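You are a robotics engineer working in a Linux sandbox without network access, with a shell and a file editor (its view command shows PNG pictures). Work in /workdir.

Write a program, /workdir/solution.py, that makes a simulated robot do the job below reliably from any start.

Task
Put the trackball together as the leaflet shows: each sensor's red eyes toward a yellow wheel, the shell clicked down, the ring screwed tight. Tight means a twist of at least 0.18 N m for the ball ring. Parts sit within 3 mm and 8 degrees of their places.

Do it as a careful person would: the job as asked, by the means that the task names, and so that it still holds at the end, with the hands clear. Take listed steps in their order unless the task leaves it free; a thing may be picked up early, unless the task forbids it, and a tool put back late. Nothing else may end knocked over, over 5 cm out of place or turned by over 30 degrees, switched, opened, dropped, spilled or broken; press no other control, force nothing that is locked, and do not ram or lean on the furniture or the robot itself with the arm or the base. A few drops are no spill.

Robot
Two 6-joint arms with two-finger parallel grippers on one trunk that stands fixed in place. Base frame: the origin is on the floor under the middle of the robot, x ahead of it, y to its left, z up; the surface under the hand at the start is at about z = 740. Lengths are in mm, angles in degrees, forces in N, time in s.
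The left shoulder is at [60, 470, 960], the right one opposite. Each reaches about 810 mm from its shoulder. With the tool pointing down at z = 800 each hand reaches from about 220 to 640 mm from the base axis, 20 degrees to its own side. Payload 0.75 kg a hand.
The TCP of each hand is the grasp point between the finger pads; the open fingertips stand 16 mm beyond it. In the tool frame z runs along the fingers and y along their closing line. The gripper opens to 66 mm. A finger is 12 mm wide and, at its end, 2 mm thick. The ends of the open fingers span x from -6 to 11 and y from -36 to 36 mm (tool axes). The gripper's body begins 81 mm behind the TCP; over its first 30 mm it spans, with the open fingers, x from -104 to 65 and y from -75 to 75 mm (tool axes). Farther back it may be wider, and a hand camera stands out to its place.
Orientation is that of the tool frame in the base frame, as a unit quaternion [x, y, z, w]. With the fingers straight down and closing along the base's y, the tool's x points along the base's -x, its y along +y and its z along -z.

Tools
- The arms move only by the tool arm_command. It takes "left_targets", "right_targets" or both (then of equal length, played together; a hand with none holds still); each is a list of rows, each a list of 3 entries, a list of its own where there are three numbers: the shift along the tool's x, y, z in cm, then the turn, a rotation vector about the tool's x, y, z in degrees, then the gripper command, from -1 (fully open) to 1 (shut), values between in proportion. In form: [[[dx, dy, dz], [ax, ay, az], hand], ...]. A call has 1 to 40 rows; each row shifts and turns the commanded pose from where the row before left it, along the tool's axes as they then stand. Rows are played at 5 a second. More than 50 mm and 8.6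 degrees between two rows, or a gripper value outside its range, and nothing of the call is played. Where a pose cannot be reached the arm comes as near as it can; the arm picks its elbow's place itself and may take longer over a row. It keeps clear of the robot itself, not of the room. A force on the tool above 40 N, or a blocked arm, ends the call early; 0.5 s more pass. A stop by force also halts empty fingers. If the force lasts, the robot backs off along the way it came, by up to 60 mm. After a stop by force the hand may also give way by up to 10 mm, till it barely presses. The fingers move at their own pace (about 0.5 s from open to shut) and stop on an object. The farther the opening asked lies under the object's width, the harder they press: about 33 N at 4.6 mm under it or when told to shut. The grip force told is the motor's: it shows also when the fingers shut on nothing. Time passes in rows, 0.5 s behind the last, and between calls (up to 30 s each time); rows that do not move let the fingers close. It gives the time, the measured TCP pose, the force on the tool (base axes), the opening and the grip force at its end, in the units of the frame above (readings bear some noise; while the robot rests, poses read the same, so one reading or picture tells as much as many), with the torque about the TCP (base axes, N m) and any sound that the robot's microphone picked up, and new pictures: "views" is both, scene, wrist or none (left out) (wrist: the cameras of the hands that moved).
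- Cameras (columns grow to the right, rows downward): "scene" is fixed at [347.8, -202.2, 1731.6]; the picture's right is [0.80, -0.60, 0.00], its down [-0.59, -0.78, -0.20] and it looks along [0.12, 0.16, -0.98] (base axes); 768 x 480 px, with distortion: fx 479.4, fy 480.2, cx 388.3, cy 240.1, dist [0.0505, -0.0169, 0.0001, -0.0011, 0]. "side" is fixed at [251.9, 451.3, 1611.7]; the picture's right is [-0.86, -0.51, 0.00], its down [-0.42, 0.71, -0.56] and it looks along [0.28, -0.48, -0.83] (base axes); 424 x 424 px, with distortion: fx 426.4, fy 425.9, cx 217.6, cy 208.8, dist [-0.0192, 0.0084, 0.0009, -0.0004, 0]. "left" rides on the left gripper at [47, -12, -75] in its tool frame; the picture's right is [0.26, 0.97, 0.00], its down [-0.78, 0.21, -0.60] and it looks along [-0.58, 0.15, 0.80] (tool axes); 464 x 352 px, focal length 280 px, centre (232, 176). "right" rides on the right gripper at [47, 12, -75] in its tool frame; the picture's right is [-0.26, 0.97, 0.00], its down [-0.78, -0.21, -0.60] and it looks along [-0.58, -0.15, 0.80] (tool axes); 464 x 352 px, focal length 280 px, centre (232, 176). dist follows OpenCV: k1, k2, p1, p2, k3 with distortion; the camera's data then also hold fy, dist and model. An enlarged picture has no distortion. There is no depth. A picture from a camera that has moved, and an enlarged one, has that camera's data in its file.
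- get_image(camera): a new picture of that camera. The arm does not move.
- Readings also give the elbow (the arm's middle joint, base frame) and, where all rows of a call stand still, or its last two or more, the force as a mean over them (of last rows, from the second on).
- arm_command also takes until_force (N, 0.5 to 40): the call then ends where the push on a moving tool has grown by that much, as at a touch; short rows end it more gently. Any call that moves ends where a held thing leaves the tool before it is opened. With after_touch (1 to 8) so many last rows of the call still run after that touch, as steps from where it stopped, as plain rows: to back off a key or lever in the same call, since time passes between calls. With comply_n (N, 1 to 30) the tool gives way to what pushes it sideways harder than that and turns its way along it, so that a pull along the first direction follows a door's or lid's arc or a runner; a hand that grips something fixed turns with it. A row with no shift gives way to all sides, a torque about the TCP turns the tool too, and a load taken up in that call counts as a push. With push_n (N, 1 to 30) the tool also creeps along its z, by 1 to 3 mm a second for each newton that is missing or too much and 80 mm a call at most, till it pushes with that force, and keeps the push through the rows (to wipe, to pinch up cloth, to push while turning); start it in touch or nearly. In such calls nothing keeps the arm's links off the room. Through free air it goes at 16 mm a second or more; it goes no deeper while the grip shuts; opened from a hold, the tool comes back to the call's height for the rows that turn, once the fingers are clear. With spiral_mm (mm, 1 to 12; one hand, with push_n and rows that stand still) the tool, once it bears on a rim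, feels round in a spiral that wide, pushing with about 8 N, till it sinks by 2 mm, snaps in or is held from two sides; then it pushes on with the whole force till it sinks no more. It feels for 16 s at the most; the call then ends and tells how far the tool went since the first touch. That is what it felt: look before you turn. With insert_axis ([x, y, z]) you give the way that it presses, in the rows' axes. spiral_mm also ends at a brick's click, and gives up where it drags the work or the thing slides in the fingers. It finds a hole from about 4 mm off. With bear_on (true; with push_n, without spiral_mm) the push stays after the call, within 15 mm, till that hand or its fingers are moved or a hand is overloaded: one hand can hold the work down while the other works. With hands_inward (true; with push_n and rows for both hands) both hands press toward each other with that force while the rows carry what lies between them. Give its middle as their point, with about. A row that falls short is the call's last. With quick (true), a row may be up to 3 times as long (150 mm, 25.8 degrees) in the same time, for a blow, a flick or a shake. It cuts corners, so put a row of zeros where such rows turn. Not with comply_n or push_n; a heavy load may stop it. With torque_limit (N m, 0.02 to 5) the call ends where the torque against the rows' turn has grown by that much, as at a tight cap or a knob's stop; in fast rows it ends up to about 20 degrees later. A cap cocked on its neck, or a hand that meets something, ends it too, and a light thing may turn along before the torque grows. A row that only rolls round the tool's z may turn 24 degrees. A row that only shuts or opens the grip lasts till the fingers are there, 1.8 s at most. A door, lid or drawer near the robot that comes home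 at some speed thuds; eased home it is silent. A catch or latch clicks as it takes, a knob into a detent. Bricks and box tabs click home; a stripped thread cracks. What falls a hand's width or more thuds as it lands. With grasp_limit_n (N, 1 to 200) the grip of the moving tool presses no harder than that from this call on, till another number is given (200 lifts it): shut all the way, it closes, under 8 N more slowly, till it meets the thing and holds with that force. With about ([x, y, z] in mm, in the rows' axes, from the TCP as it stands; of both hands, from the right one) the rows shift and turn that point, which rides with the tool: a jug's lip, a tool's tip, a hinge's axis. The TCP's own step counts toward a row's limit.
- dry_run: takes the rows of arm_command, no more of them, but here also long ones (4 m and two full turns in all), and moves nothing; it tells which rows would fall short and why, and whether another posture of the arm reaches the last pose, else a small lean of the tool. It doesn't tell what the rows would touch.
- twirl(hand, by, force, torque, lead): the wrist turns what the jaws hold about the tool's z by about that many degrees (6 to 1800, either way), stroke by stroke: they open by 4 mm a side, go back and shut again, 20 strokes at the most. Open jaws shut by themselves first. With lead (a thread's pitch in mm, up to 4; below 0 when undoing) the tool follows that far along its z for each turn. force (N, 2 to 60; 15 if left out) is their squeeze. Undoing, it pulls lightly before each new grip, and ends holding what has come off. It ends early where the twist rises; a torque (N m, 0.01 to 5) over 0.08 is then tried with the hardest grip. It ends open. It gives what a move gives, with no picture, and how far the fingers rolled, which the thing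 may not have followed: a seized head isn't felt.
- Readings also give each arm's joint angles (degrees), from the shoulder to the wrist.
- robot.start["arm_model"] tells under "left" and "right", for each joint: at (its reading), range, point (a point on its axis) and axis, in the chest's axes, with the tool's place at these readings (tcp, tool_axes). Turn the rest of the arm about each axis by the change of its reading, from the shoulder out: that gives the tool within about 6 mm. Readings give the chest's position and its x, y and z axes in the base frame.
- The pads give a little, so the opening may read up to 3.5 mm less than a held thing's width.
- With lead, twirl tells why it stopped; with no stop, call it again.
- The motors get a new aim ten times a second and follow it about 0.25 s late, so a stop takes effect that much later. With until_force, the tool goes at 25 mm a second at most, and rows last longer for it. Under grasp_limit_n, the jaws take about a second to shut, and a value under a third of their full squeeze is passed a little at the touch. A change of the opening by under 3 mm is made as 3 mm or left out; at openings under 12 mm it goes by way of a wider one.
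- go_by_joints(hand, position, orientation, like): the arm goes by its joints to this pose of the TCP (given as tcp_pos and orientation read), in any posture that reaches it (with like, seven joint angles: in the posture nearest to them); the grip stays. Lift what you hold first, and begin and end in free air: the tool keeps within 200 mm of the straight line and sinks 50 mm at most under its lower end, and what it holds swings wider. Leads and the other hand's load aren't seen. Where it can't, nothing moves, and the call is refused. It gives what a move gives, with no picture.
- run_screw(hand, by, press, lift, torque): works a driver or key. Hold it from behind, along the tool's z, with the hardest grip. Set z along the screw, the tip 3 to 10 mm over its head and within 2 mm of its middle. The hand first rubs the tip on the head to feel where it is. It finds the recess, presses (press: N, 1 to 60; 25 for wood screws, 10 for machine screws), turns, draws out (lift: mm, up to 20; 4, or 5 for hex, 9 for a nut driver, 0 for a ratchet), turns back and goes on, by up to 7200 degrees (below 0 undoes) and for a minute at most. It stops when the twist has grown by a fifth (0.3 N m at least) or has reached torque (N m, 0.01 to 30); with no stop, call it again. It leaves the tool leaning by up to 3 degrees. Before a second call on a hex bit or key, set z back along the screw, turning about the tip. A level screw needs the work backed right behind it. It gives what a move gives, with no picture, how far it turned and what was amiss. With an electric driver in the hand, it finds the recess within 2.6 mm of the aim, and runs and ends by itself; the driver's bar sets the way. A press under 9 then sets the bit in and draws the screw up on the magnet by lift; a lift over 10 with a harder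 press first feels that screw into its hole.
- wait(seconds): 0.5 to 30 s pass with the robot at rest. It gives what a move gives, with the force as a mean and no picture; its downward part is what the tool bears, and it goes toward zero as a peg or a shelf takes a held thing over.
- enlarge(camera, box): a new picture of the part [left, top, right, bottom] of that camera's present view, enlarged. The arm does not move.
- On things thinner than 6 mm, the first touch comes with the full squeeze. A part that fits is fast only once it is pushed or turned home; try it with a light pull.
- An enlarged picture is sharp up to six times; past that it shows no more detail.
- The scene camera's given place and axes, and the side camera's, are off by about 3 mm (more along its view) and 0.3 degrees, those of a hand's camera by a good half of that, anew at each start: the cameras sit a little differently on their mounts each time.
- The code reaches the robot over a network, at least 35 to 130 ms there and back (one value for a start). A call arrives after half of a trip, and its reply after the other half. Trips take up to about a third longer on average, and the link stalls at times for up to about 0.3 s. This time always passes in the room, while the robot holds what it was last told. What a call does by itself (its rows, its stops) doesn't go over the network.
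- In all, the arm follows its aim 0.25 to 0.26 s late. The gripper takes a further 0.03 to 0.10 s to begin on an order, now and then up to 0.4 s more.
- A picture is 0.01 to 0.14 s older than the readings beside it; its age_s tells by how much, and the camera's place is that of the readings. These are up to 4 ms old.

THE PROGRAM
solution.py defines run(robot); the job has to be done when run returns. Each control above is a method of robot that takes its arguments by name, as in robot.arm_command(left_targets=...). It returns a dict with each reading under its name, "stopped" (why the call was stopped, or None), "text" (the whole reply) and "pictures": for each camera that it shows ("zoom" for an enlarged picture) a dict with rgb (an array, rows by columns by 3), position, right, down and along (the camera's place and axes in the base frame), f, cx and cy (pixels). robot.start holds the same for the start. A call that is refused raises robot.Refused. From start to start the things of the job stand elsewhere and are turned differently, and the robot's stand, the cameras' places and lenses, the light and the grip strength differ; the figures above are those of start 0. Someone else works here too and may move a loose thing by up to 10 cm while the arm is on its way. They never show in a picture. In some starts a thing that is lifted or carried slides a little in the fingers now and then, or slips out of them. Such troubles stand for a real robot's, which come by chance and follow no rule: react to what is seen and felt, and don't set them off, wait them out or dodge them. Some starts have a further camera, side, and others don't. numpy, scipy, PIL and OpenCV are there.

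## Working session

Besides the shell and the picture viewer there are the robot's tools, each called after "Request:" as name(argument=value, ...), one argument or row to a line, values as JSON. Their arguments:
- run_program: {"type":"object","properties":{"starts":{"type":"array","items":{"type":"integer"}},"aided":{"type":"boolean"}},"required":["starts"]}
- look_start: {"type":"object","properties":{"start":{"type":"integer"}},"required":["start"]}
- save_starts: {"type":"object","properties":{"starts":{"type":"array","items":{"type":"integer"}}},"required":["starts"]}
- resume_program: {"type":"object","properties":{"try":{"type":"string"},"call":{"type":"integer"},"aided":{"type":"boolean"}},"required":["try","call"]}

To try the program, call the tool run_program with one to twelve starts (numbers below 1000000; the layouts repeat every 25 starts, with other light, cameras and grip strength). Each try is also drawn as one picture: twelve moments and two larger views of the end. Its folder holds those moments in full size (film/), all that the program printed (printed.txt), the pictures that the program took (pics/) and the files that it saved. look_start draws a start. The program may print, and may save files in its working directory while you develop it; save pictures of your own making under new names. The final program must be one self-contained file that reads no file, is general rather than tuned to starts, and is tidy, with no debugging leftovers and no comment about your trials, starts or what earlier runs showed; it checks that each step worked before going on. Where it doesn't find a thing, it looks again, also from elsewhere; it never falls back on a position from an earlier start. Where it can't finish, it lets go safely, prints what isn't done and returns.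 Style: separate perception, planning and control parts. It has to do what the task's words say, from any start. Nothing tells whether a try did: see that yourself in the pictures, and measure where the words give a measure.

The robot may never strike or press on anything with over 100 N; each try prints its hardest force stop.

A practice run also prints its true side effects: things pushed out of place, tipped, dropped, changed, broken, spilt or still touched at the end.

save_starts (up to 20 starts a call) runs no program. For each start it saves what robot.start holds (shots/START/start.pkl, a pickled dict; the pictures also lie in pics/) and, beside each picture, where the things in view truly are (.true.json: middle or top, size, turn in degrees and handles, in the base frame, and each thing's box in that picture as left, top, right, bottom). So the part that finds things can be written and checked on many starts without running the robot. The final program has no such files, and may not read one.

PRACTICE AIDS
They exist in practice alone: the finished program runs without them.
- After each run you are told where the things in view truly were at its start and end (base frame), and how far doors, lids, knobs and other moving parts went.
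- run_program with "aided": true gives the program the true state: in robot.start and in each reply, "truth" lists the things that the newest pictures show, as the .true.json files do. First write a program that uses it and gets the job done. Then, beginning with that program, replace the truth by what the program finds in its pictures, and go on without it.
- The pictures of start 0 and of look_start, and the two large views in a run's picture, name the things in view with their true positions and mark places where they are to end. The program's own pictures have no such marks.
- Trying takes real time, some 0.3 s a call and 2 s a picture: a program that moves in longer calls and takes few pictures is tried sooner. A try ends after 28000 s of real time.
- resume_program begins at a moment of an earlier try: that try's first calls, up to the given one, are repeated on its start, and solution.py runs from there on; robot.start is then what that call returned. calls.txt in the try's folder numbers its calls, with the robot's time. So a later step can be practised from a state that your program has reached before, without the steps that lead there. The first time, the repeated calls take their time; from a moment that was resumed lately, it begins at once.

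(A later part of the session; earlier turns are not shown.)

View /workdir/v/see.jpg

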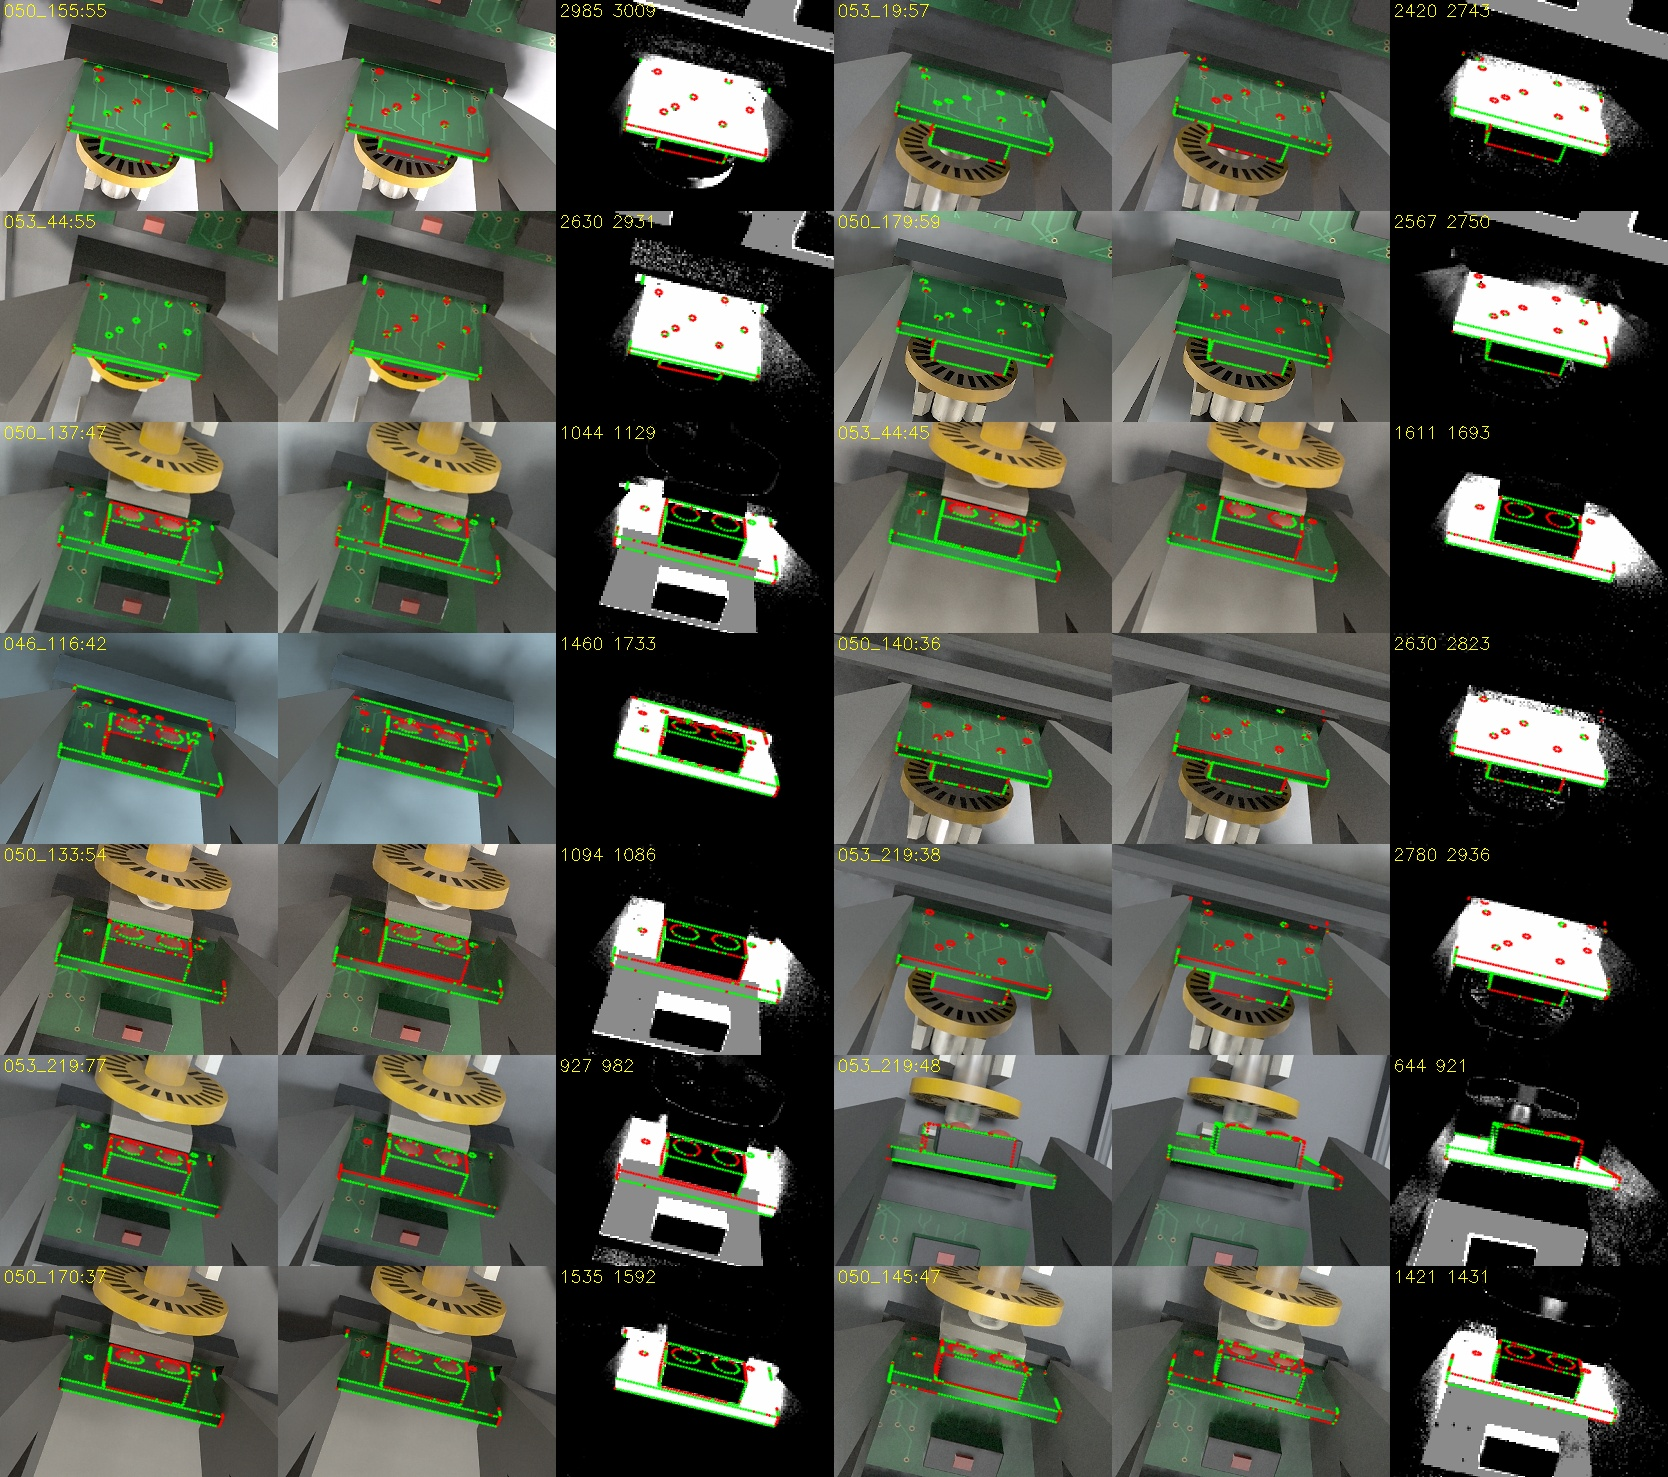

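```bash
cd /workdir && ls && diff -r src src_ctx12a | head -300
```

```text
__pycache__
an1.py
an2.py
an3.py
an4.py
an5.py
an6.py
an_sink.py
baseP.pkl
big.py
build.py
cache_sv.py
ckpt_a.pkl
ckpt_b.pkl
ckpt_c.pkl
ckpt_d.pkl
ckpt_e.pkl
cp.py
cs.pkl
cs.py
cs2.py
cs3.pkl
cs3.py
dev.py
devlib.py
ds.pkl
ds.py
e1.py
e2.py
e3.py
e4.py
ed.py
exp10.py
exp11.py
exp2.py
exp3.py
exp4.py
exp5.py
exp6.py
exp7.py
exp8.py
exp9.py
exp_ctl.py
exp_ik.py
exp_sink.py
fb3.py
fb4.py
fitbase.py
fitbase2.py
fitfinger.py
fitfinger0.py
fitparts.py
fitparts2.py
found.pkl
fr.py
fr2.py
fr3.py
front.pkl
fs.py
ih.pkl
ih.py
ih2.py
ih3.py
ih4.py
ih5.py
ih6.py
ih7.py
kin0.py
lab.py
lint.py
mk.py
mont.py
ortho.py
picks.pkl
pics
r5.pkl
rb.py
rl.py
rs.py
runs
sensor_looks.pkl
sh.py
shots
showlog.py
sl.py
solution.py
solution_041.py
solution_046.py
solution_047.py
solution_048.py
solution_050.py
solution_051_final.py
src
src_ctx10a
src_ctx10b
src_ctx11a
src_ctx11b
src_ctx12a
src_ctx4
src_ctx5
src_ctx6
src_ctx7
src_ctx9a
st.py
st2.py
start0
sv.py
t1.py
t2.py
t3.py
tb.py
td.py
td2.py
tidy1.py
tj.py
tj2.py
tj3.py
tl.py
tm.py
tp.py
tp2.py
tp3.py
tp4.py
truths.py
ts.pkl
ts.py
ts2.py
ts3.py
ts4.py
ts5.py
v
vm.py
vs.py
diff -r src/30_edges.py src_ctx12a/30_edges.py
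126,128c126,128
<         """Pixels along the normals per shift (mm) and turn (degrees) in the shape's own axes."""
<         normals, seen = self.locate(frame)[1], inv(self.view.frame) @ frame
<         local = apply(seen, self.points)
---
>         """Pixels along the normals per shift (mm) and turn (degrees) about the shape's origin."""
>         normals, lever = self.locate(frame)[1], self.points @ frame[:3, :3].T
>         local = apply(inv(self.view.frame), lever + frame[:3, 3])
130,131c130,131
<         pull = pull @ seen[:3, :3]
<         return np.c_[pull, np.radians(np.cross(self.points, pull))]
---
>         pull = pull @ self.view.frame[:3, :3].T
>         return np.c_[pull, np.radians(np.cross(lever, pull))]
173,174c173
<         moved = inv(guess) @ frame
<         away = np.r_[moved[:3, 3], turn_of(moved[:3, :3])]
---
>         away = np.r_[frame[:3, 3] - guess[:3, 3], turn_of(frame[:3, :3] @ guess[:3, :3].T)]
176c175
<         frame = frame @ pose(step[:3], turn(step[3:]))
---
>         frame = pose(frame[:3, 3] + step[:3], turn(step[3:]) @ frame[:3, :3])
226,227c225,226
< class Greenery:
<     """Where a view shows green that no other thing accounts for, and how well a sensor's board covers that."""
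---
> def board_matches(view, guesses, others, radius, stride=3):
>     """Fits of the sensor, begun where its board covers the most green that no other thing accounts for.
229,255c228,242
<     STRIDE = 3
< 
<     def __init__(self, view, others):
<         self.view, self.eye = view, view.frame[:3, 3]
<         pixels = np.stack(np.meshgrid(*(np.arange(0, size, self.STRIDE) for size in view.size)), -1).reshape(-1, 2)
<         self.rays, log = view.rays(pixels), view.log[::self.STRIDE, ::self.STRIDE]
<         self.depth, _, colours, _ = first_hits(view, pixels, others)
<         excess = log[..., 1] - (log[..., 0] + log[..., 2]) / 2
<         green = ramp(excess - np.percentile(excess, 40), 0.03, 0.15) * ramp(log[..., 0] - log[..., 1], 0.2, 0.1)
<         most = np.where((colours == GREEN).all(1), 0.1, 1).reshape(green.shape)
<         dark = ramp(log.mean(-1) - np.median(log), -0.2, -0.6)
<         self.cues = np.float32([np.minimum(2 * green - 1, most), 0.3 * (2 * dark - 1)])
< 
<     def masks(self, frame):
<         """Where the board shows, and where the block."""
<         distance, solid, _ = BARE_SENSOR.cast(apply(inv(frame), self.eye), self.rays @ frame[:3, :3])
<         return np.float32([(distance < self.depth) & (solid == k) for k in (0, 1)]).reshape(self.cues.shape)
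< 
<     def cover(self, frame):
<         return (self.masks(frame)[0] * self.cues[0]).sum()
< 
<     def slide(self, frame, radius):
<         """The best cover within that radius across the line of sight, and its pose."""
<         place = frame[:3, 3]
<         reach = int(radius * self.view.scale(place) / self.STRIDE)
<         votes = sum(cv2.matchTemplate(np.pad(cue, reach), mask, cv2.TM_CCORR)
<                     for cue, mask in zip(self.cues, self.masks(frame)))
---
>     The board is seen at a flat angle, so each guess nearly keeps its lean, and the best is refitted from several leans.
>     """
>     eye, peaks = view.frame[:3, 3], []
>     pixels = np.stack(np.meshgrid(*(np.arange(0, size, stride) for size in view.size)), -1).reshape(-1, 2)
>     rays, log = view.rays(pixels), view.log[::stride, ::stride]
>     depth, _, colours, _ = first_hits(view, pixels, others)
>     green = 2 * ramp(log[..., 1] - np.maximum(log[..., 0], log[..., 2]), 0.02, 0.16) - 1
>     green = np.minimum(green, np.where((colours == GREEN).all(1), 0.1, 1).reshape(green.shape)).astype(np.float32)
>     dark = (2 * ramp(log.mean(-1) - np.median(log), -0.2, -0.6) - 1).astype(np.float32)
>     for guess in guesses:
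>         reach = int(radius * view.scale(guess[:3, 3]) / stride)
>         distance, solid, _ = BARE_SENSOR.cast(apply(inv(guess), eye), rays @ guess[:3, :3])
>         solid = np.where(distance < depth, solid, -1).reshape(green.shape)
>         votes = sum(share * cv2.matchTemplate(np.pad(cue, reach), (solid == k).astype(np.float32), cv2.TM_CCORR)
>                     for k, share, cue in ((0, 1.0, green), (1, 0.3, dark)))
257,265c244,247
<         ray = self.view.rays(self.view.project(place) + (np.array([u, v]) - reach) * self.STRIDE)
<         return votes.max(), pose(self.eye + ray * np.linalg.norm(place - self.eye), frame[:3, :3])
< 
< 
< def board_matches(view, guesses, others, radius):
<     """Fits of the sensor. Seen at a flat angle, its edges hardly tell its lean, so the green area has to."""
<     greenery = Greenery(view, others)
<     peaks = sorted((greenery.slide(guess, radius) for guess in guesses), key=lambda peak: -peak[0])
<     slack = (0.6 * radius,) * 3 + (2.5, 1.0, 3 + 0.4 * radius)
---
>         ray = view.rays(view.project(guess[:3, 3]) + (np.array([u, v]) - reach) * stride)
>         peaks.append((votes.max(), pose(eye + ray * np.linalg.norm(guess[:3, 3] - eye), guess[:3, :3])))
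>     peaks.sort(key=lambda peak: -peak[0])
>     slack = (0.6 * radius,) * 3 + (2.5, 2.5, 3 + 0.4 * radius)
268,272c250,252
<     leaned = max((best @ swivel(12 * Z, Y * lean) for lean in range(-14, 15)), key=greenery.cover)
<     starts = [shifted(frame, depth * unit(best[:3, 3] - greenery.eye)) for frame in (best, leaned) for depth in (-2, 0, 2)]
<     fits += [fit_shapes([(view, SENSOR)], start, others, (4, 3), (3, 3, 3, 3, 0.7, 3)) for start in starts]
<     covers = np.array([greenery.cover(fit.frame) for fit in fits])
<     return [fit for fit, cover in zip(fits, covers) if cover >= covers.max() - 0.07 * abs(covers.max())]
---
>     starts = [shifted(best @ swivel(12 * Z, Y * lean), depth * unit(best[:3, 3] - eye))
>               for lean in (-4, 0, 4) for depth in (-2, 2)]
>     return fits + [fit_shapes([(view, SENSOR)], start, others, (4, 3), (3,) * 6) for start in starts]
diff -r src/60_arm.py src_ctx12a/60_arm.py
230d229
<             log('      try', (self.hand - target)[:3, 3], 'q', self.joints, 'dq', self.joints + self.zero_error - last[-1], 'on', onward, 'sag', self.sag, self.force)  #dev
diff -r src/70_job.py src_ctx12a/70_job.py
8d7
< MOST_SETBACKS = 4  #dev
```

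```bash
cd /workdir && cat src/30_edges.py
```

```text
# ----------------------------------------------------------------------------- perception: fitting shapes to edges

DARK_LEVEL = 12.0  # added to colours before their logarithm is taken
EDGE_LEVEL = 0.02  # the weakest change of log colour per pixel that counts as an edge
RIVAL_EDGES, RIVAL_SHARE = 4, 0.15  # how many edges a point may choose from, and how weak they may be
PRIOR_WEIGHT = 0.03
REACHES = (18, 11, 6, 3)  # pixels within which edges are sought, round by round
WIDTHS = (5, 4, 3, 2.5, 2, 1.5, 1.5)  # pixels within which edges pull, step by step
SCATTER = np.r_[np.zeros((1, 6)), np.random.default_rng(0).normal(size=(127, 6))]


class View:
    """A picture with its pinhole camera; frame is the camera's pose in the axes that things are fitted in."""

    def __init__(self, picture, frame=None):
        self.picture, self.rgb = picture, picture["rgb"]
        self.f, self.centre = picture["f"], np.array([picture["cx"], picture["cy"]]) - 0.5
        self.size = np.array(self.rgb.shape[1::-1])
        self.frame = camera_pose(picture) if frame is None else frame
        self.log = cv2.GaussianBlur(np.log(self.rgb.astype(np.float32) + DARK_LEVEL), (0, 0), 0.8)

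    def project(self, points):
        local = apply(inv(self.frame), points)
        return self.centre + self.f * local[..., :2] / np.maximum(local[..., 2:], 1.0)

    def rays(self, pixels):
        plane = (np.asarray(pixels, float) - self.centre) / self.f
        return unit(np.concatenate([plane, np.ones_like(plane[..., :1])], -1)) @ self.frame[:3, :3].T

    def inside(self, pixels, margin=0):
        return ((pixels >= margin) & (pixels <= self.size - 1 - margin)).all(-1)

    def scale(self, point):
        """Pixels per millimetre at a point."""
        return self.f / max(apply(inv(self.frame), point)[2], 1.0)


def camera_pose(picture):
    axes = np.array([picture["right"], picture["down"], picture["along"]], float).T
    return pose(picture["position"], Rotation.from_matrix(axes).as_matrix())


def sample(image, pixels):
    pixels = pixels.astype(np.float32)
    return cv2.remap(image, pixels[..., 0], pixels[..., 1], cv2.INTER_LINEAR, borderMode=cv2.BORDER_REPLICATE)


def first_hits(view, pixels, things):
    """Distance, thing, colour (nan: nothing) and normal that is seen at each pixel."""
    rays = view.rays(pixels)
    depth, owner = np.full(len(rays), np.inf), np.full(len(rays), -1)
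    colour, normal = np.full((len(rays), 3), np.nan), np.zeros((len(rays), 3))
    for k, (shape, frame) in enumerate(things):
        d, which, n = shape.cast(apply(inv(frame), view.frame[:3, 3]), rays @ frame[:3, :3])
        nearer = d < depth
        depth[nearer], owner[nearer] = d[nearer], k
        colour[nearer], normal[nearer] = shape.colours[which[nearer]], n[nearer] @ frame[:3, :3].T
    return depth, owner, colour, normal


class Outline:
    """The edge points of a shape that a view should show, and the change of colour across each."""

    def __init__(self, view, shape, frame, others=(), most=900, margin=3.0):
        self.view = view
        to_eye = apply(inv(frame), view.frame[:3, 3]) - shape.points
        facing = np.einsum("nkj,nj->nk", shape.sides, unit(to_eye)) > 0
        keep = np.where(shape.smooth, facing.sum(1) == 1, facing.any(1))
        keep &= view.inside(view.project(apply(frame, shape.points)), 3)
        index = np.flatnonzero(keep)
        index = index[np.linspace(0, len(index) - 1, min(len(index), 3 * most)).astype(int)]
        self.index, self.points, self.tangents = index, shape.points[index], shape.tangents[index]
        self.step, self.weight = np.zeros((len(index), 3)), np.ones(len(index))
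        if not len(index):
            return
        pixels, normals = self.locate(frame)
        distance = np.linalg.norm(to_eye[index], axis=1)
        own = [(shape, frame)]
        eye = apply(inv(frame), view.frame[:3, 3])
        keep = shape.cast(eye, -unit(to_eye[index]))[0] > distance - 0.4
        for side in (-margin, 0, margin) if others else ():
            keep &= first_hits(view, pixels + side * normals, others)[0] > distance - 0.4
        (d0, _, c0, n0), (d1, _, c1, n1) = (first_hits(view, pixels + s * normals, own) for s in (-1.2, 1.2))
        step = np.log(c1 + DARK_LEVEL) - np.log(c0 + DARK_LEVEL)
        same = np.abs(step).max(1) < 0.01
        keep &= ~(same & ((n0 * n1).sum(1) > 0.85)) & (np.isfinite(d0) | np.isfinite(d1))
        step = np.nan_to_num(step)
        known = np.linalg.norm(step, axis=1) > 0.6
        self.step = np.where(known[:, None], unit(step), 0.0)
        self.weight = np.where(same, 0.5, 1.0)
        keep = np.flatnonzero(keep)
        self.select(keep[np.linspace(0, len(keep) - 1, min(len(keep), most)).astype(int)])

    def select(self, keep):
        for name in ("index", "points", "tangents", "step", "weight"):
            setattr(self, name, getattr(self, name)[keep])

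    def locate(self, frame):
        pixels = self.view.project(apply(frame, self.points))
        along = unit(self.view.project(apply(frame, self.points + 0.1 * self.tangents)) - pixels)
        return pixels, along[:, ::-1] * [-1, 1]

    def responses(self, frame, reach):
        """Edge strength along each point's normal, from -reach to reach pixels."""
        pixels, normals = self.locate(frame)
        offsets = np.arange(-reach - 1, reach + 2)
        line = pixels[:, None] + normals[:, None] * offsets[None, :, None]
        along = normals[:, None, ::-1] * [-1, 1]
        profile = sum(sample(self.view.log, line + s * along) for s in (-1.0, 0.0, 1.0)) / 3
        slope = (profile[:, 2:] - profile[:, :-2]) / 2
        signed = np.einsum("nkc,nc->nk", slope, self.step)
        return np.where(self.step.any(1)[:, None], signed, np.linalg.norm(slope, axis=2))

    def crossings(self, frame, reach):
        """How far along each point's normal the strongest few edges cross it, and how much each of them counts."""
        strength = self.responses(frame, reach + 1)
        left, mid, right = strength[:, :-2], strength[:, 1:-1], strength[:, 2:]
        peaks = np.where((mid > left) & (mid >= right) & (mid > EDGE_LEVEL), mid, 0)
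        fine = 0.5 * (left - right) / np.minimum(left - 2 * mid + right, -1e-6)
        best = np.argsort(-peaks, axis=1)[:, :RIVAL_EDGES]
        peaks, fine = np.take_along_axis(peaks, best, 1), np.take_along_axis(fine, best, 1)
        offsets = np.where(peaks > RIVAL_SHARE * peaks[:, :1], best - reach + np.clip(fine, -0.5, 0.5), 1e3)
        return offsets, self.weight[:, None] * np.minimum(peaks / 0.12, 1)

    def jacobian(self, frame):
        """Pixels along the normals per shift (mm) and turn (degrees) in the shape's own axes."""
        normals, seen = self.locate(frame)[1], inv(self.view.frame) @ frame
        local = apply(seen, self.points)
        pull = np.c_[normals, -(normals * local[:, :2]).sum(1) / local[:, 2]] * self.view.f / local[:, 2:]
        pull = pull @ seen[:3, :3]
        return np.c_[pull, np.radians(np.cross(self.points, pull))]


Fit = collections.namedtuple("Fit", "score count frame")


def best_step(jacobian, offsets, weights, away, slack, reach):
    """The small change of pose that lays most points on their edges, sought from many starts at once.

    Returns it with the pixels by which each point then misses its nearest edge.
    """
    prior = PRIOR_WEIGHT * weights[:, 0].sum() / np.square(slack)
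    spread = np.linalg.inv(np.diag(2 / np.square(slack)) + jacobian.T @ jacobian / len(jacobian) * (4 / reach) ** 2)
    steps = SCATTER[:1 if reach <= 3 else None] @ np.linalg.cholesky(spread).T
    squares, points = np.einsum("ni,nj->nij", jacobian, jacobian).reshape(-1, 36), np.arange(len(jacobian))
    for width in WIDTHS:
        misses = (steps @ jacobian.T)[:, :, None] - offsets
        nearest = np.abs(misses).argmin(2)
        misses, counts = np.take_along_axis(misses, nearest[..., None], 2)[..., 0], weights[points, nearest]
        closeness = np.maximum(1 - (misses / width) ** 2, 0)
        merits = (counts * closeness ** 3).sum(1) - (away + steps) ** 2 @ prior
        pulls, stiffness = counts * closeness ** 2, prior * width ** 2 / 3
        normal = (pulls @ squares).reshape(-1, 6, 6) + np.diag(stiffness)
        slope = (pulls * misses) @ jacobian + stiffness * (away + steps)
        steps = steps - np.linalg.solve(normal, slope[..., None])[..., 0]
        steps = steps[np.argsort(-merits)[:max(1, len(steps) // 2)]]
    return steps[0], np.abs((jacobian @ steps[0])[:, None] - offsets).min(1)


def fit_shapes(seen, frame, others, reaches, slack, most=450):
    """Pull (view, shape) pairs onto their edges; slack is how far each freedom may be from the given pose.

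    Returns the share of the expected edges that were found, their number, and the pose.
    """
    guess = frame
    for reach in reaches:
        outlines = [Outline(view, shape, frame, others, most) for view, shape in seen]
        outlines = [outline for outline in outlines if len(outline.points) > 5]
        if not outlines:
            return Fit(0.0, 0, frame)
        measures = [(outline.jacobian(frame), *outline.crossings(frame, reach)) for outline in outlines]
        jacobian, offsets, weights = map(np.concatenate, zip(*measures))
        moved = inv(guess) @ frame
        away = np.r_[moved[:3, 3], turn_of(moved[:3, :3])]
        step, misses = best_step(jacobian, offsets, weights + 1e-3, away, slack, reach)
        frame = frame @ pose(step[:3], turn(step[3:]))
    found = misses < 1.0
    return Fit(np.average(found, weights=np.concatenate([o.weight for o in outlines])), int(found.sum()), frame)


def edge_votes(outline, frame, radius, stride):
    """How well the outline meets edges when it is slid over the picture by up to radius pixels."""
    small = cv2.resize(cv2.GaussianBlur(outline.view.log, (0, 0), 0.6 * stride), None, fx=1 / stride, fy=1 / stride,
                       interpolation=cv2.INTER_AREA)
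    reach = int(radius / stride)
    pad = reach + 2
    gy, gx = (np.pad(g, ((pad, pad), (pad, pad), (0, 0))) for g in np.gradient(small, axis=(0, 1)))
    votes = np.zeros((2 * reach + 1, 2 * reach + 1), np.float32)
    pixels, normals = outline.locate(frame)
    seen = outline.view.inside(pixels)
    for pixel, (nx, ny), step, weight in zip(pixels[seen], normals[seen], outline.step[seen], outline.weight[seen]):
        u, v = np.round((pixel + 0.5) / stride - 0.5).astype(int) + 2
        window = np.s_[v:v + 2 * reach + 1, u:u + 2 * reach + 1]
        mix = (step if step.any() else np.full(3, 0.58)).astype(np.float32)
        ax, ay = gx[window] @ mix, gy[window] @ mix
        across = ax * nx + ay * ny
        across = across if step.any() else np.abs(across)
        votes += weight * np.maximum(across - np.abs(ay * nx - ax * ny), 0) / (np.hypot(ax, ay) + 0.06)
    return votes / max(outline.weight.sum(), 1.0), reach


def matches(view, shape, guesses, others, radius, slack, swing=False):
    """Fits of a shape to the likeliest places in a view, up to radius mm from the guessed poses; the best is first.

    With swing a guess is turned about the camera, as when the camera's direction is in doubt; else it is shifted.
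    """
    eye, peaks = view.frame[:3, 3], []
    for guess in guesses:
        outline = Outline(view, shape, guess, others, most=220)
        if len(outline.index) < 8:
            continue
        middle = apply(guess, outline.points.mean(0))
        reach = radius * view.scale(middle)
        stride = int(np.clip(np.ceil(reach / 30), 2, 4))
        votes, half = edge_votes(outline, guess, reach, stride)
        for v, u in np.argwhere((votes == ndimage.maximum_filter(votes, 5)) & (votes > 0.7 * votes.max())):
            ray = view.rays(view.project(middle) + (np.array([u, v]) - half) * stride)
            swung = swivel(eye, turn_of(turn_between(middle - eye, ray)))
            peaks.append((votes[v, u], swung @ guess if swing else shifted(guess, apply(swung, middle) - middle)))
    peaks.sort(key=lambda peak: -peak[0])
    fits = [fit_shapes([(view, shape)], start, others, REACHES, slack)
            for votes, start in peaks[:3 + len(guesses) // 3] if votes > 0.7 * peaks[0][0]]
    return sorted(fits, key=lambda fit: -fit.score) or [Fit(0.0, 0, guesses[0])]


class Greenery:
    """Where a view shows green that no other thing accounts for, and how well a sensor's board covers that."""

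    STRIDE = 3

    def __init__(self, view, others):
        self.view, self.eye = view, view.frame[:3, 3]
        pixels = np.stack(np.meshgrid(*(np.arange(0, size, self.STRIDE) for size in view.size)), -1).reshape(-1, 2)
        self.rays, log = view.rays(pixels), view.log[::self.STRIDE, ::self.STRIDE]
        self.depth, _, colours, _ = first_hits(view, pixels, others)
        excess = log[..., 1] - (log[..., 0] + log[..., 2]) / 2
        green = ramp(excess - np.percentile(excess, 40), 0.03, 0.15) * ramp(log[..., 0] - log[..., 1], 0.2, 0.1)
        most = np.where((colours == GREEN).all(1), 0.1, 1).reshape(green.shape)
        dark = ramp(log.mean(-1) - np.median(log), -0.2, -0.6)
        self.cues = np.float32([np.minimum(2 * green - 1, most), 0.3 * (2 * dark - 1)])

    def masks(self, frame):
        """Where the board shows, and where the block."""
        distance, solid, _ = BARE_SENSOR.cast(apply(inv(frame), self.eye), self.rays @ frame[:3, :3])
        return np.float32([(distance < self.depth) & (solid == k) for k in (0, 1)]).reshape(self.cues.shape)

    def cover(self, frame):
        return (self.masks(frame)[0] * self.cues[0]).sum()

    def slide(self, frame, radius):
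        """The best cover within that radius across the line of sight, and its pose."""
        place = frame[:3, 3]
        reach = int(radius * self.view.scale(place) / self.STRIDE)
        votes = sum(cv2.matchTemplate(np.pad(cue, reach), mask, cv2.TM_CCORR)
                    for cue, mask in zip(self.cues, self.masks(frame)))
        v, u = np.unravel_index(votes.argmax(), votes.shape)
        ray = self.view.rays(self.view.project(place) + (np.array([u, v]) - reach) * self.STRIDE)
        return votes.max(), pose(self.eye + ray * np.linalg.norm(place - self.eye), frame[:3, :3])


def board_matches(view, guesses, others, radius):
    """Fits of the sensor. Seen at a flat angle, its edges hardly tell its lean, so the green area has to."""
    greenery = Greenery(view, others)
    peaks = sorted((greenery.slide(guess, radius) for guess in guesses), key=lambda peak: -peak[0])
    slack = (0.6 * radius,) * 3 + (2.5, 1.0, 3 + 0.4 * radius)
    fits = [fit_shapes([(view, SENSOR)], start, others, REACHES[1:], slack) for _, start in peaks[:3]]
    best = max(fits, key=lambda fit: fit.count).frame
    leaned = max((best @ swivel(12 * Z, Y * lean) for lean in range(-14, 15)), key=greenery.cover)
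    starts = [shifted(frame, depth * unit(best[:3, 3] - greenery.eye)) for frame in (best, leaned) for depth in (-2, 0, 2)]
    fits += [fit_shapes([(view, SENSOR)], start, others, (4, 3), (3, 3, 3, 3, 0.7, 3)) for start in starts]
    covers = np.array([greenery.cover(fit.frame) for fit in fits])
    return [fit for fit, cover in zip(fits, covers) if cover >= covers.max() - 0.07 * abs(covers.max())]


def ramp(values, zero, one):
    return np.clip((values - zero) / (one - zero), 0, 1)


def tint(colours):
    log = np.log(np.asarray(colours, float) + DARK_LEVEL)
    return log - log.mean(-1, keepdims=True)


def likeness(view, shape, frame, others=()):
    """The least share, over the shape's colours, of its surface in view that has about the right tint."""
    corners = np.clip(view.project(apply(frame, shape.corners)), 0, view.size - 1)
    pixels = spots(*np.linspace(corners.min(0), corners.max(0), 45).T)
    _, owner, colours, _ = first_hits(view, pixels, [(shape, frame), *others])
    if (owner == 0).sum() < 30:
        return 0.0
    misses, vividness = tint(sample(view.rgb, pixels[None])[0]) - tint(colours), np.linalg.norm(tint(colours), axis=1)
    cast = np.clip(np.median(misses[vividness < 0.1], 0), -0.2, 0.2) if (vividness < 0.1).sum() > 30 else 0.0
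    right = np.linalg.norm(misses - cast, axis=1) < 0.17 + 0.5 * vividness
    groups = [(colours == colour).all(1) & (owner == 0) for colour in np.unique(colours[owner == 0], axis=0)]
    return min(right[group].mean() for group in groups if group.sum() > 0.05 * (owner == 0).sum())
```

```bash
cd /workdir && wc -l src/* && cat src/36_handcam.py && cat ih5.py ih6.py ih7.py
```

```text
     9 src/00_head.py
   168 src/10_geometry.py
    12 src/12_dev.py
   165 src/20_shapes.py
   295 src/30_edges.py
    82 src/34_survey.py
   142 src/35_detect.py
    93 src/36_handcam.py
   111 src/38_bench.py
    87 src/40_chain.py
    33 src/45_room.py
   185 src/50_grips.py
    78 src/52_lanes.py
   316 src/60_arm.py
   507 src/70_job.py
  2283 total
# ----------------------------------------------------------------------------- perception: the hand's camera

def hand_view(arm, points=None, margin=0.0):
    """A picture from the hand; with points, enlarged to hold them and a margin in mm around them."""
    frame = arm.hand @ arm.mount
    if points is None:
        return View(arm.robot.get_image(camera=arm.side)["pictures"][arm.side], frame)
    whole = View(arm.robot.start["pictures"][arm.side], frame)
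    pixels, pad = whole.project(points), margin * whole.scale(np.mean(points, 0))
    low, high = np.clip([pixels.min(0) - pad, pixels.max(0) + pad], 0, whole.size)
    half = np.clip(((high - low) / whole.size).max(), 1 / 6, 1) * whole.size / 2
    middle = np.clip((low + high) / 2, half, whole.size - half)
    box = np.r_[middle - half, middle + half].round().astype(int).tolist()
    return View(arm.robot.enlarge(camera=arm.side, box=box)["pictures"]["zoom"], frame)


def view_of(arm, thing, margin):
    return hand_view(arm, apply(thing.frame, thing.shape.corners), margin)


def own_fingers(arm):
    return [(fingers(arm.opening), arm.hand)]


def calibrate_mount(arm):
    """Find how the camera sits by the look of the fingers at two openings; returns whether that worked."""
    seen, slack = [], (6, 6, 6, 0.35, 0.35, 0.35)
    for opening in (16.0, 50.0):
        arm.grip(opening)
        seen.append((View(hand_view(arm).picture, arm.mount), fingers(arm.opening)))
    guesses = [matches(view, shape, [np.eye(4)], (), 5.0, slack)[0].frame for view, shape in seen]
    best = max((fit_shapes(seen, guess, (), (6, 4, 3), slack, 700) for guess in guesses), key=lambda fit: fit.score)
    log('mount', arm.side, '%.2f' % best.score, rel(np.eye(4), best.frame))  #dev
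    if best.score > 0.55:
        arm.mount = inv(best.frame) @ arm.mount
    return best.score > 0.55


def turned(spins, pitches=(0,)):
    return [pose(rotation=turn(Z * spin) @ turn(Y * pitch)) for spin in spins for pitch in pitches]


# The ways in which a thing may lie when only its level pose is known.
LIES = {ENCODER: turned((-6, 6), (-12, 6, 22)), IDLER: turned((-12, 0, 12), (-22, 0, 22)),
        SENSOR: turned((-6, 0, 6, 174, 180, 186)), RING: turned(range(0, 360, 60), (17,)),
        SHELL: turned((-4, 4)), BASE: turned((-4, 4)), BALL: []}
ROUND_ABOUT = {ENCODER: X, IDLER: X, RING: Z}
LEAST_LIKENESS = 0.25


def level(frame):
    return flat(*frame[:3, 3], heading(frame[:3, 0]))


def steadied(shape, frame, before):
    """The frame without any turn that the shape's roundness hides."""
    if shape not in ROUND_ABOUT:
        return frame
    axis = ROUND_ABOUT[shape]
    return pose(frame[:3, 3], turn_between(before[:3, :3] @ axis, frame[:3, :3] @ axis) @ before[:3, :3])


def rough_guesses(thing):
    return [thing.frame] + [level(thing.frame) @ lie for lie in LIES[thing.shape]]


def locate(view, shape, guesses, others, radius, swing=False, least_score=0.5, least_count=25):
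    """Where a view shows the shape, at most about radius mm from one of the guesses; None if it doesn't."""
    if shape is SENSOR:
        fits, least_score = board_matches(view, guesses, others, radius), max(least_score, 0.56)
    else:
        slack = (0.6 * radius,) * 3 + (0.01 if shape is BALL else 3 + 0.4 * radius,) * 3
        fits = matches(view, shape, guesses, others, radius, slack, swing)
    likenesses = [likeness(view, shape, fit.frame, others) for fit in fits]
    fit, alike = max(zip(fits, likenesses), key=lambda pair: pair[0].score + 0.5 * pair[1])
    note(view, shape, guesses, others, fit, radius, swing, 's%.2f l%.2f /%d' % (fit.score, alike, len(fits)))  #dev
    unmistakable = fit.score >= 0.85 and fit.count >= 100
    if fit.score < least_score or fit.count < least_count or (alike < LEAST_LIKENESS and not unmistakable):
        return None
    return steadied(shape, fit.frame, guesses[0])


def find_on(view, shape, base, others):
    """Where a view shows the shape lying anywhere on the base, or None."""
    height = 16 + KINDS[shape].rise
    guesses = [base.frame @ flat(0, 0, height, yaw) for yaw in range(0, 360, 15 if shape is not BALL else 360)]
    rough = matches(view, shape, guesses, [], 80, (10, 10, 10, 15, 15, 15))
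    taken = [frame for other, frame in others if other is shape]
    for fit in rough[:4]:
        seen = locate(view, shape, rough_guesses(Thing(shape, fit.frame)), others, 10, least_score=0.65)
        if seen is not None and all(gap(seen, frame)[0] > 8 for frame in taken):
            return seen
    return None
from ih import *
def all_looks():
    out=[]
    for d in sorted(glob.glob('/workdir/runs/0[45]*_start*')):
        if int(d.split('/')[-1][:3])<46 or not os.path.exists(d+'/log.txt'): continue
        for l in open(d+'/log.txt'):
            m=re.search(r'see#(\d+) sensor r(\d+) s([\d.]+) l([\d.]+)',l)
            if m: out.append((d,int(m.group(1)),int(m.group(2)),float(m.group(3)),float(m.group(4))))
    return out
def view_angle(v,F):
    eye=apply(inv(F),v.frame[:3,3]); return np.degrees(np.arctan2(eye[0],eye[2]-12))
def redo(d,n):
    v,sh,g,o,fit,r,sw=load_see(d,n); box={}
    NS['note']=lambda view,shape,guesses,others,f,radius,swing,text: box.update(f=f,t=text)
    ok=locate(v,sh,g,o,r,least_score=0.6 if r==4 else 0.5)
    return v,g,o,fit,box['f'],box['t'],ok is not None
if __name__=='__main__':
    radii=list(map(int,sys.argv[2:])); res=[]; t=time.time()
    for d,n,r,s,l in all_looks():
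        if r not in radii or (('048_start1' in d and d[-3:] in('155','157','145') or '049' in d) and n>70): continue
        v,g,o,old,f,txt,ok=redo(d,n)
        res.append(dict(d=d,n=n,r=r,s0=s,l0=l,old=old,new=f.frame,s=f.score,txt=txt,ok=ok,hand=o[0][1],a0=view_angle(v,old),a=view_angle(v,f.frame),g=g[0]))
    pickle.dump(res,open(sys.argv[1],'wb')); print(len(res),time.time()-t)
from ih5 import *
res=pickle.load(open(sys.argv[1],'rb'))
for r in sorted({x['r'] for x in res}):
    X_=[x for x in res if x['r']==r]
    print('radius',r,len(X_),'not ok',sum(not x['ok'] for x in X_),'old low',sum(x['s0']<(0.6 if r==4 else .56) for x in X_),'score pct',np.percentile([x['s'] for x in X_],[1,5,25,50]),'old',np.percentile([x['s0'] for x in X_],[1,5,25,50]))
    for key in ('old','new'):
        if r==5:
            M=np.array([[apply(inv(x['hand'])@x[key],(0,0,5))[1],*np.degrees((inv(x['hand'])@x[key])[1,[0,2]])] for x in X_]); print('  ',key,'mean',M.mean(0),'sd',M.std(0),'max',np.abs(M).max(0))
        if r==4:
            M=np.array([[*(inv(x['g'])@x[key])[:3,3],*turn_of((inv(x['g'])@x[key])[:3,:3])] for x in X_ if x['s0']>=0.6]); print('  ',key,'mean',M.mean(0),'sd',M.std(0),'max',np.abs(M).max(0))
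        if r in(6,18):
            M=np.array([[x[key][2,3],*np.degrees(x[key][2,:2])] for x in X_ if x['s0']>=0.56]); print('  ',key,'median',np.median(M,0),'sd',M.std(0),'p95',np.percentile(np.abs(M-np.median(M,0)),95,axis=0))
    for x in X_:
        dd,aa=gap(x['old'],x['new'])
        if (dd>float(sys.argv[2]) or aa>float(sys.argv[3]) or not x['ok']): print('    ',x['d'].split('/')[-1],x['n'],'ok' if x['ok'] else 'NO','s %.2f->%s'%(x['s0'],x['txt']),'a %.0f->%.0f'%(x['a0'],x['a']),rel(x['old'],x['new']))
from ih5 import *
res={(x['d'].split('/')[-1].replace('start',''),x['n']):x for x in pickle.load(open(sys.argv[1],'rb'))}
out=[]
for a in sys.argv[2:]:
    d,n=a.split(':'); x=res[(d,int(n))]
    v,sh,g,o,fit,r,sw=load_see(x['d'],int(n))
    G=Greenery(v,o); gi=cv2.resize(np.repeat(((G.cues[0]+1)*127).astype(np.uint8)[...,None],3,2),(464,352),interpolation=cv2.INTER_NEAREST)
    ims=[draw(v,[(sh,x['old'])],o,k=0.6,gain=1.6),draw(v,[(sh,x['new'])],o,k=0.6,gain=1.6),draw(v,[(sh,x['new'])],o,k=0.6,img=gi)]
    cv2.putText(ims[0],a,(3,16),0,0.55,(0,255,255),1); cv2.putText(ims[2],'%.0f %.0f'%(G.cover(x['old']),G.cover(x['new'])),(3,16),0,0.55,(0,255,255),1); out+=ims
while len(out)%6: out.append(np.zeros_like(out[0]))
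cv2.imwrite('v/see.jpg',np.vstack([np.hstack(out[i:i+6]) for i in range(0,len(out),6)]))
```

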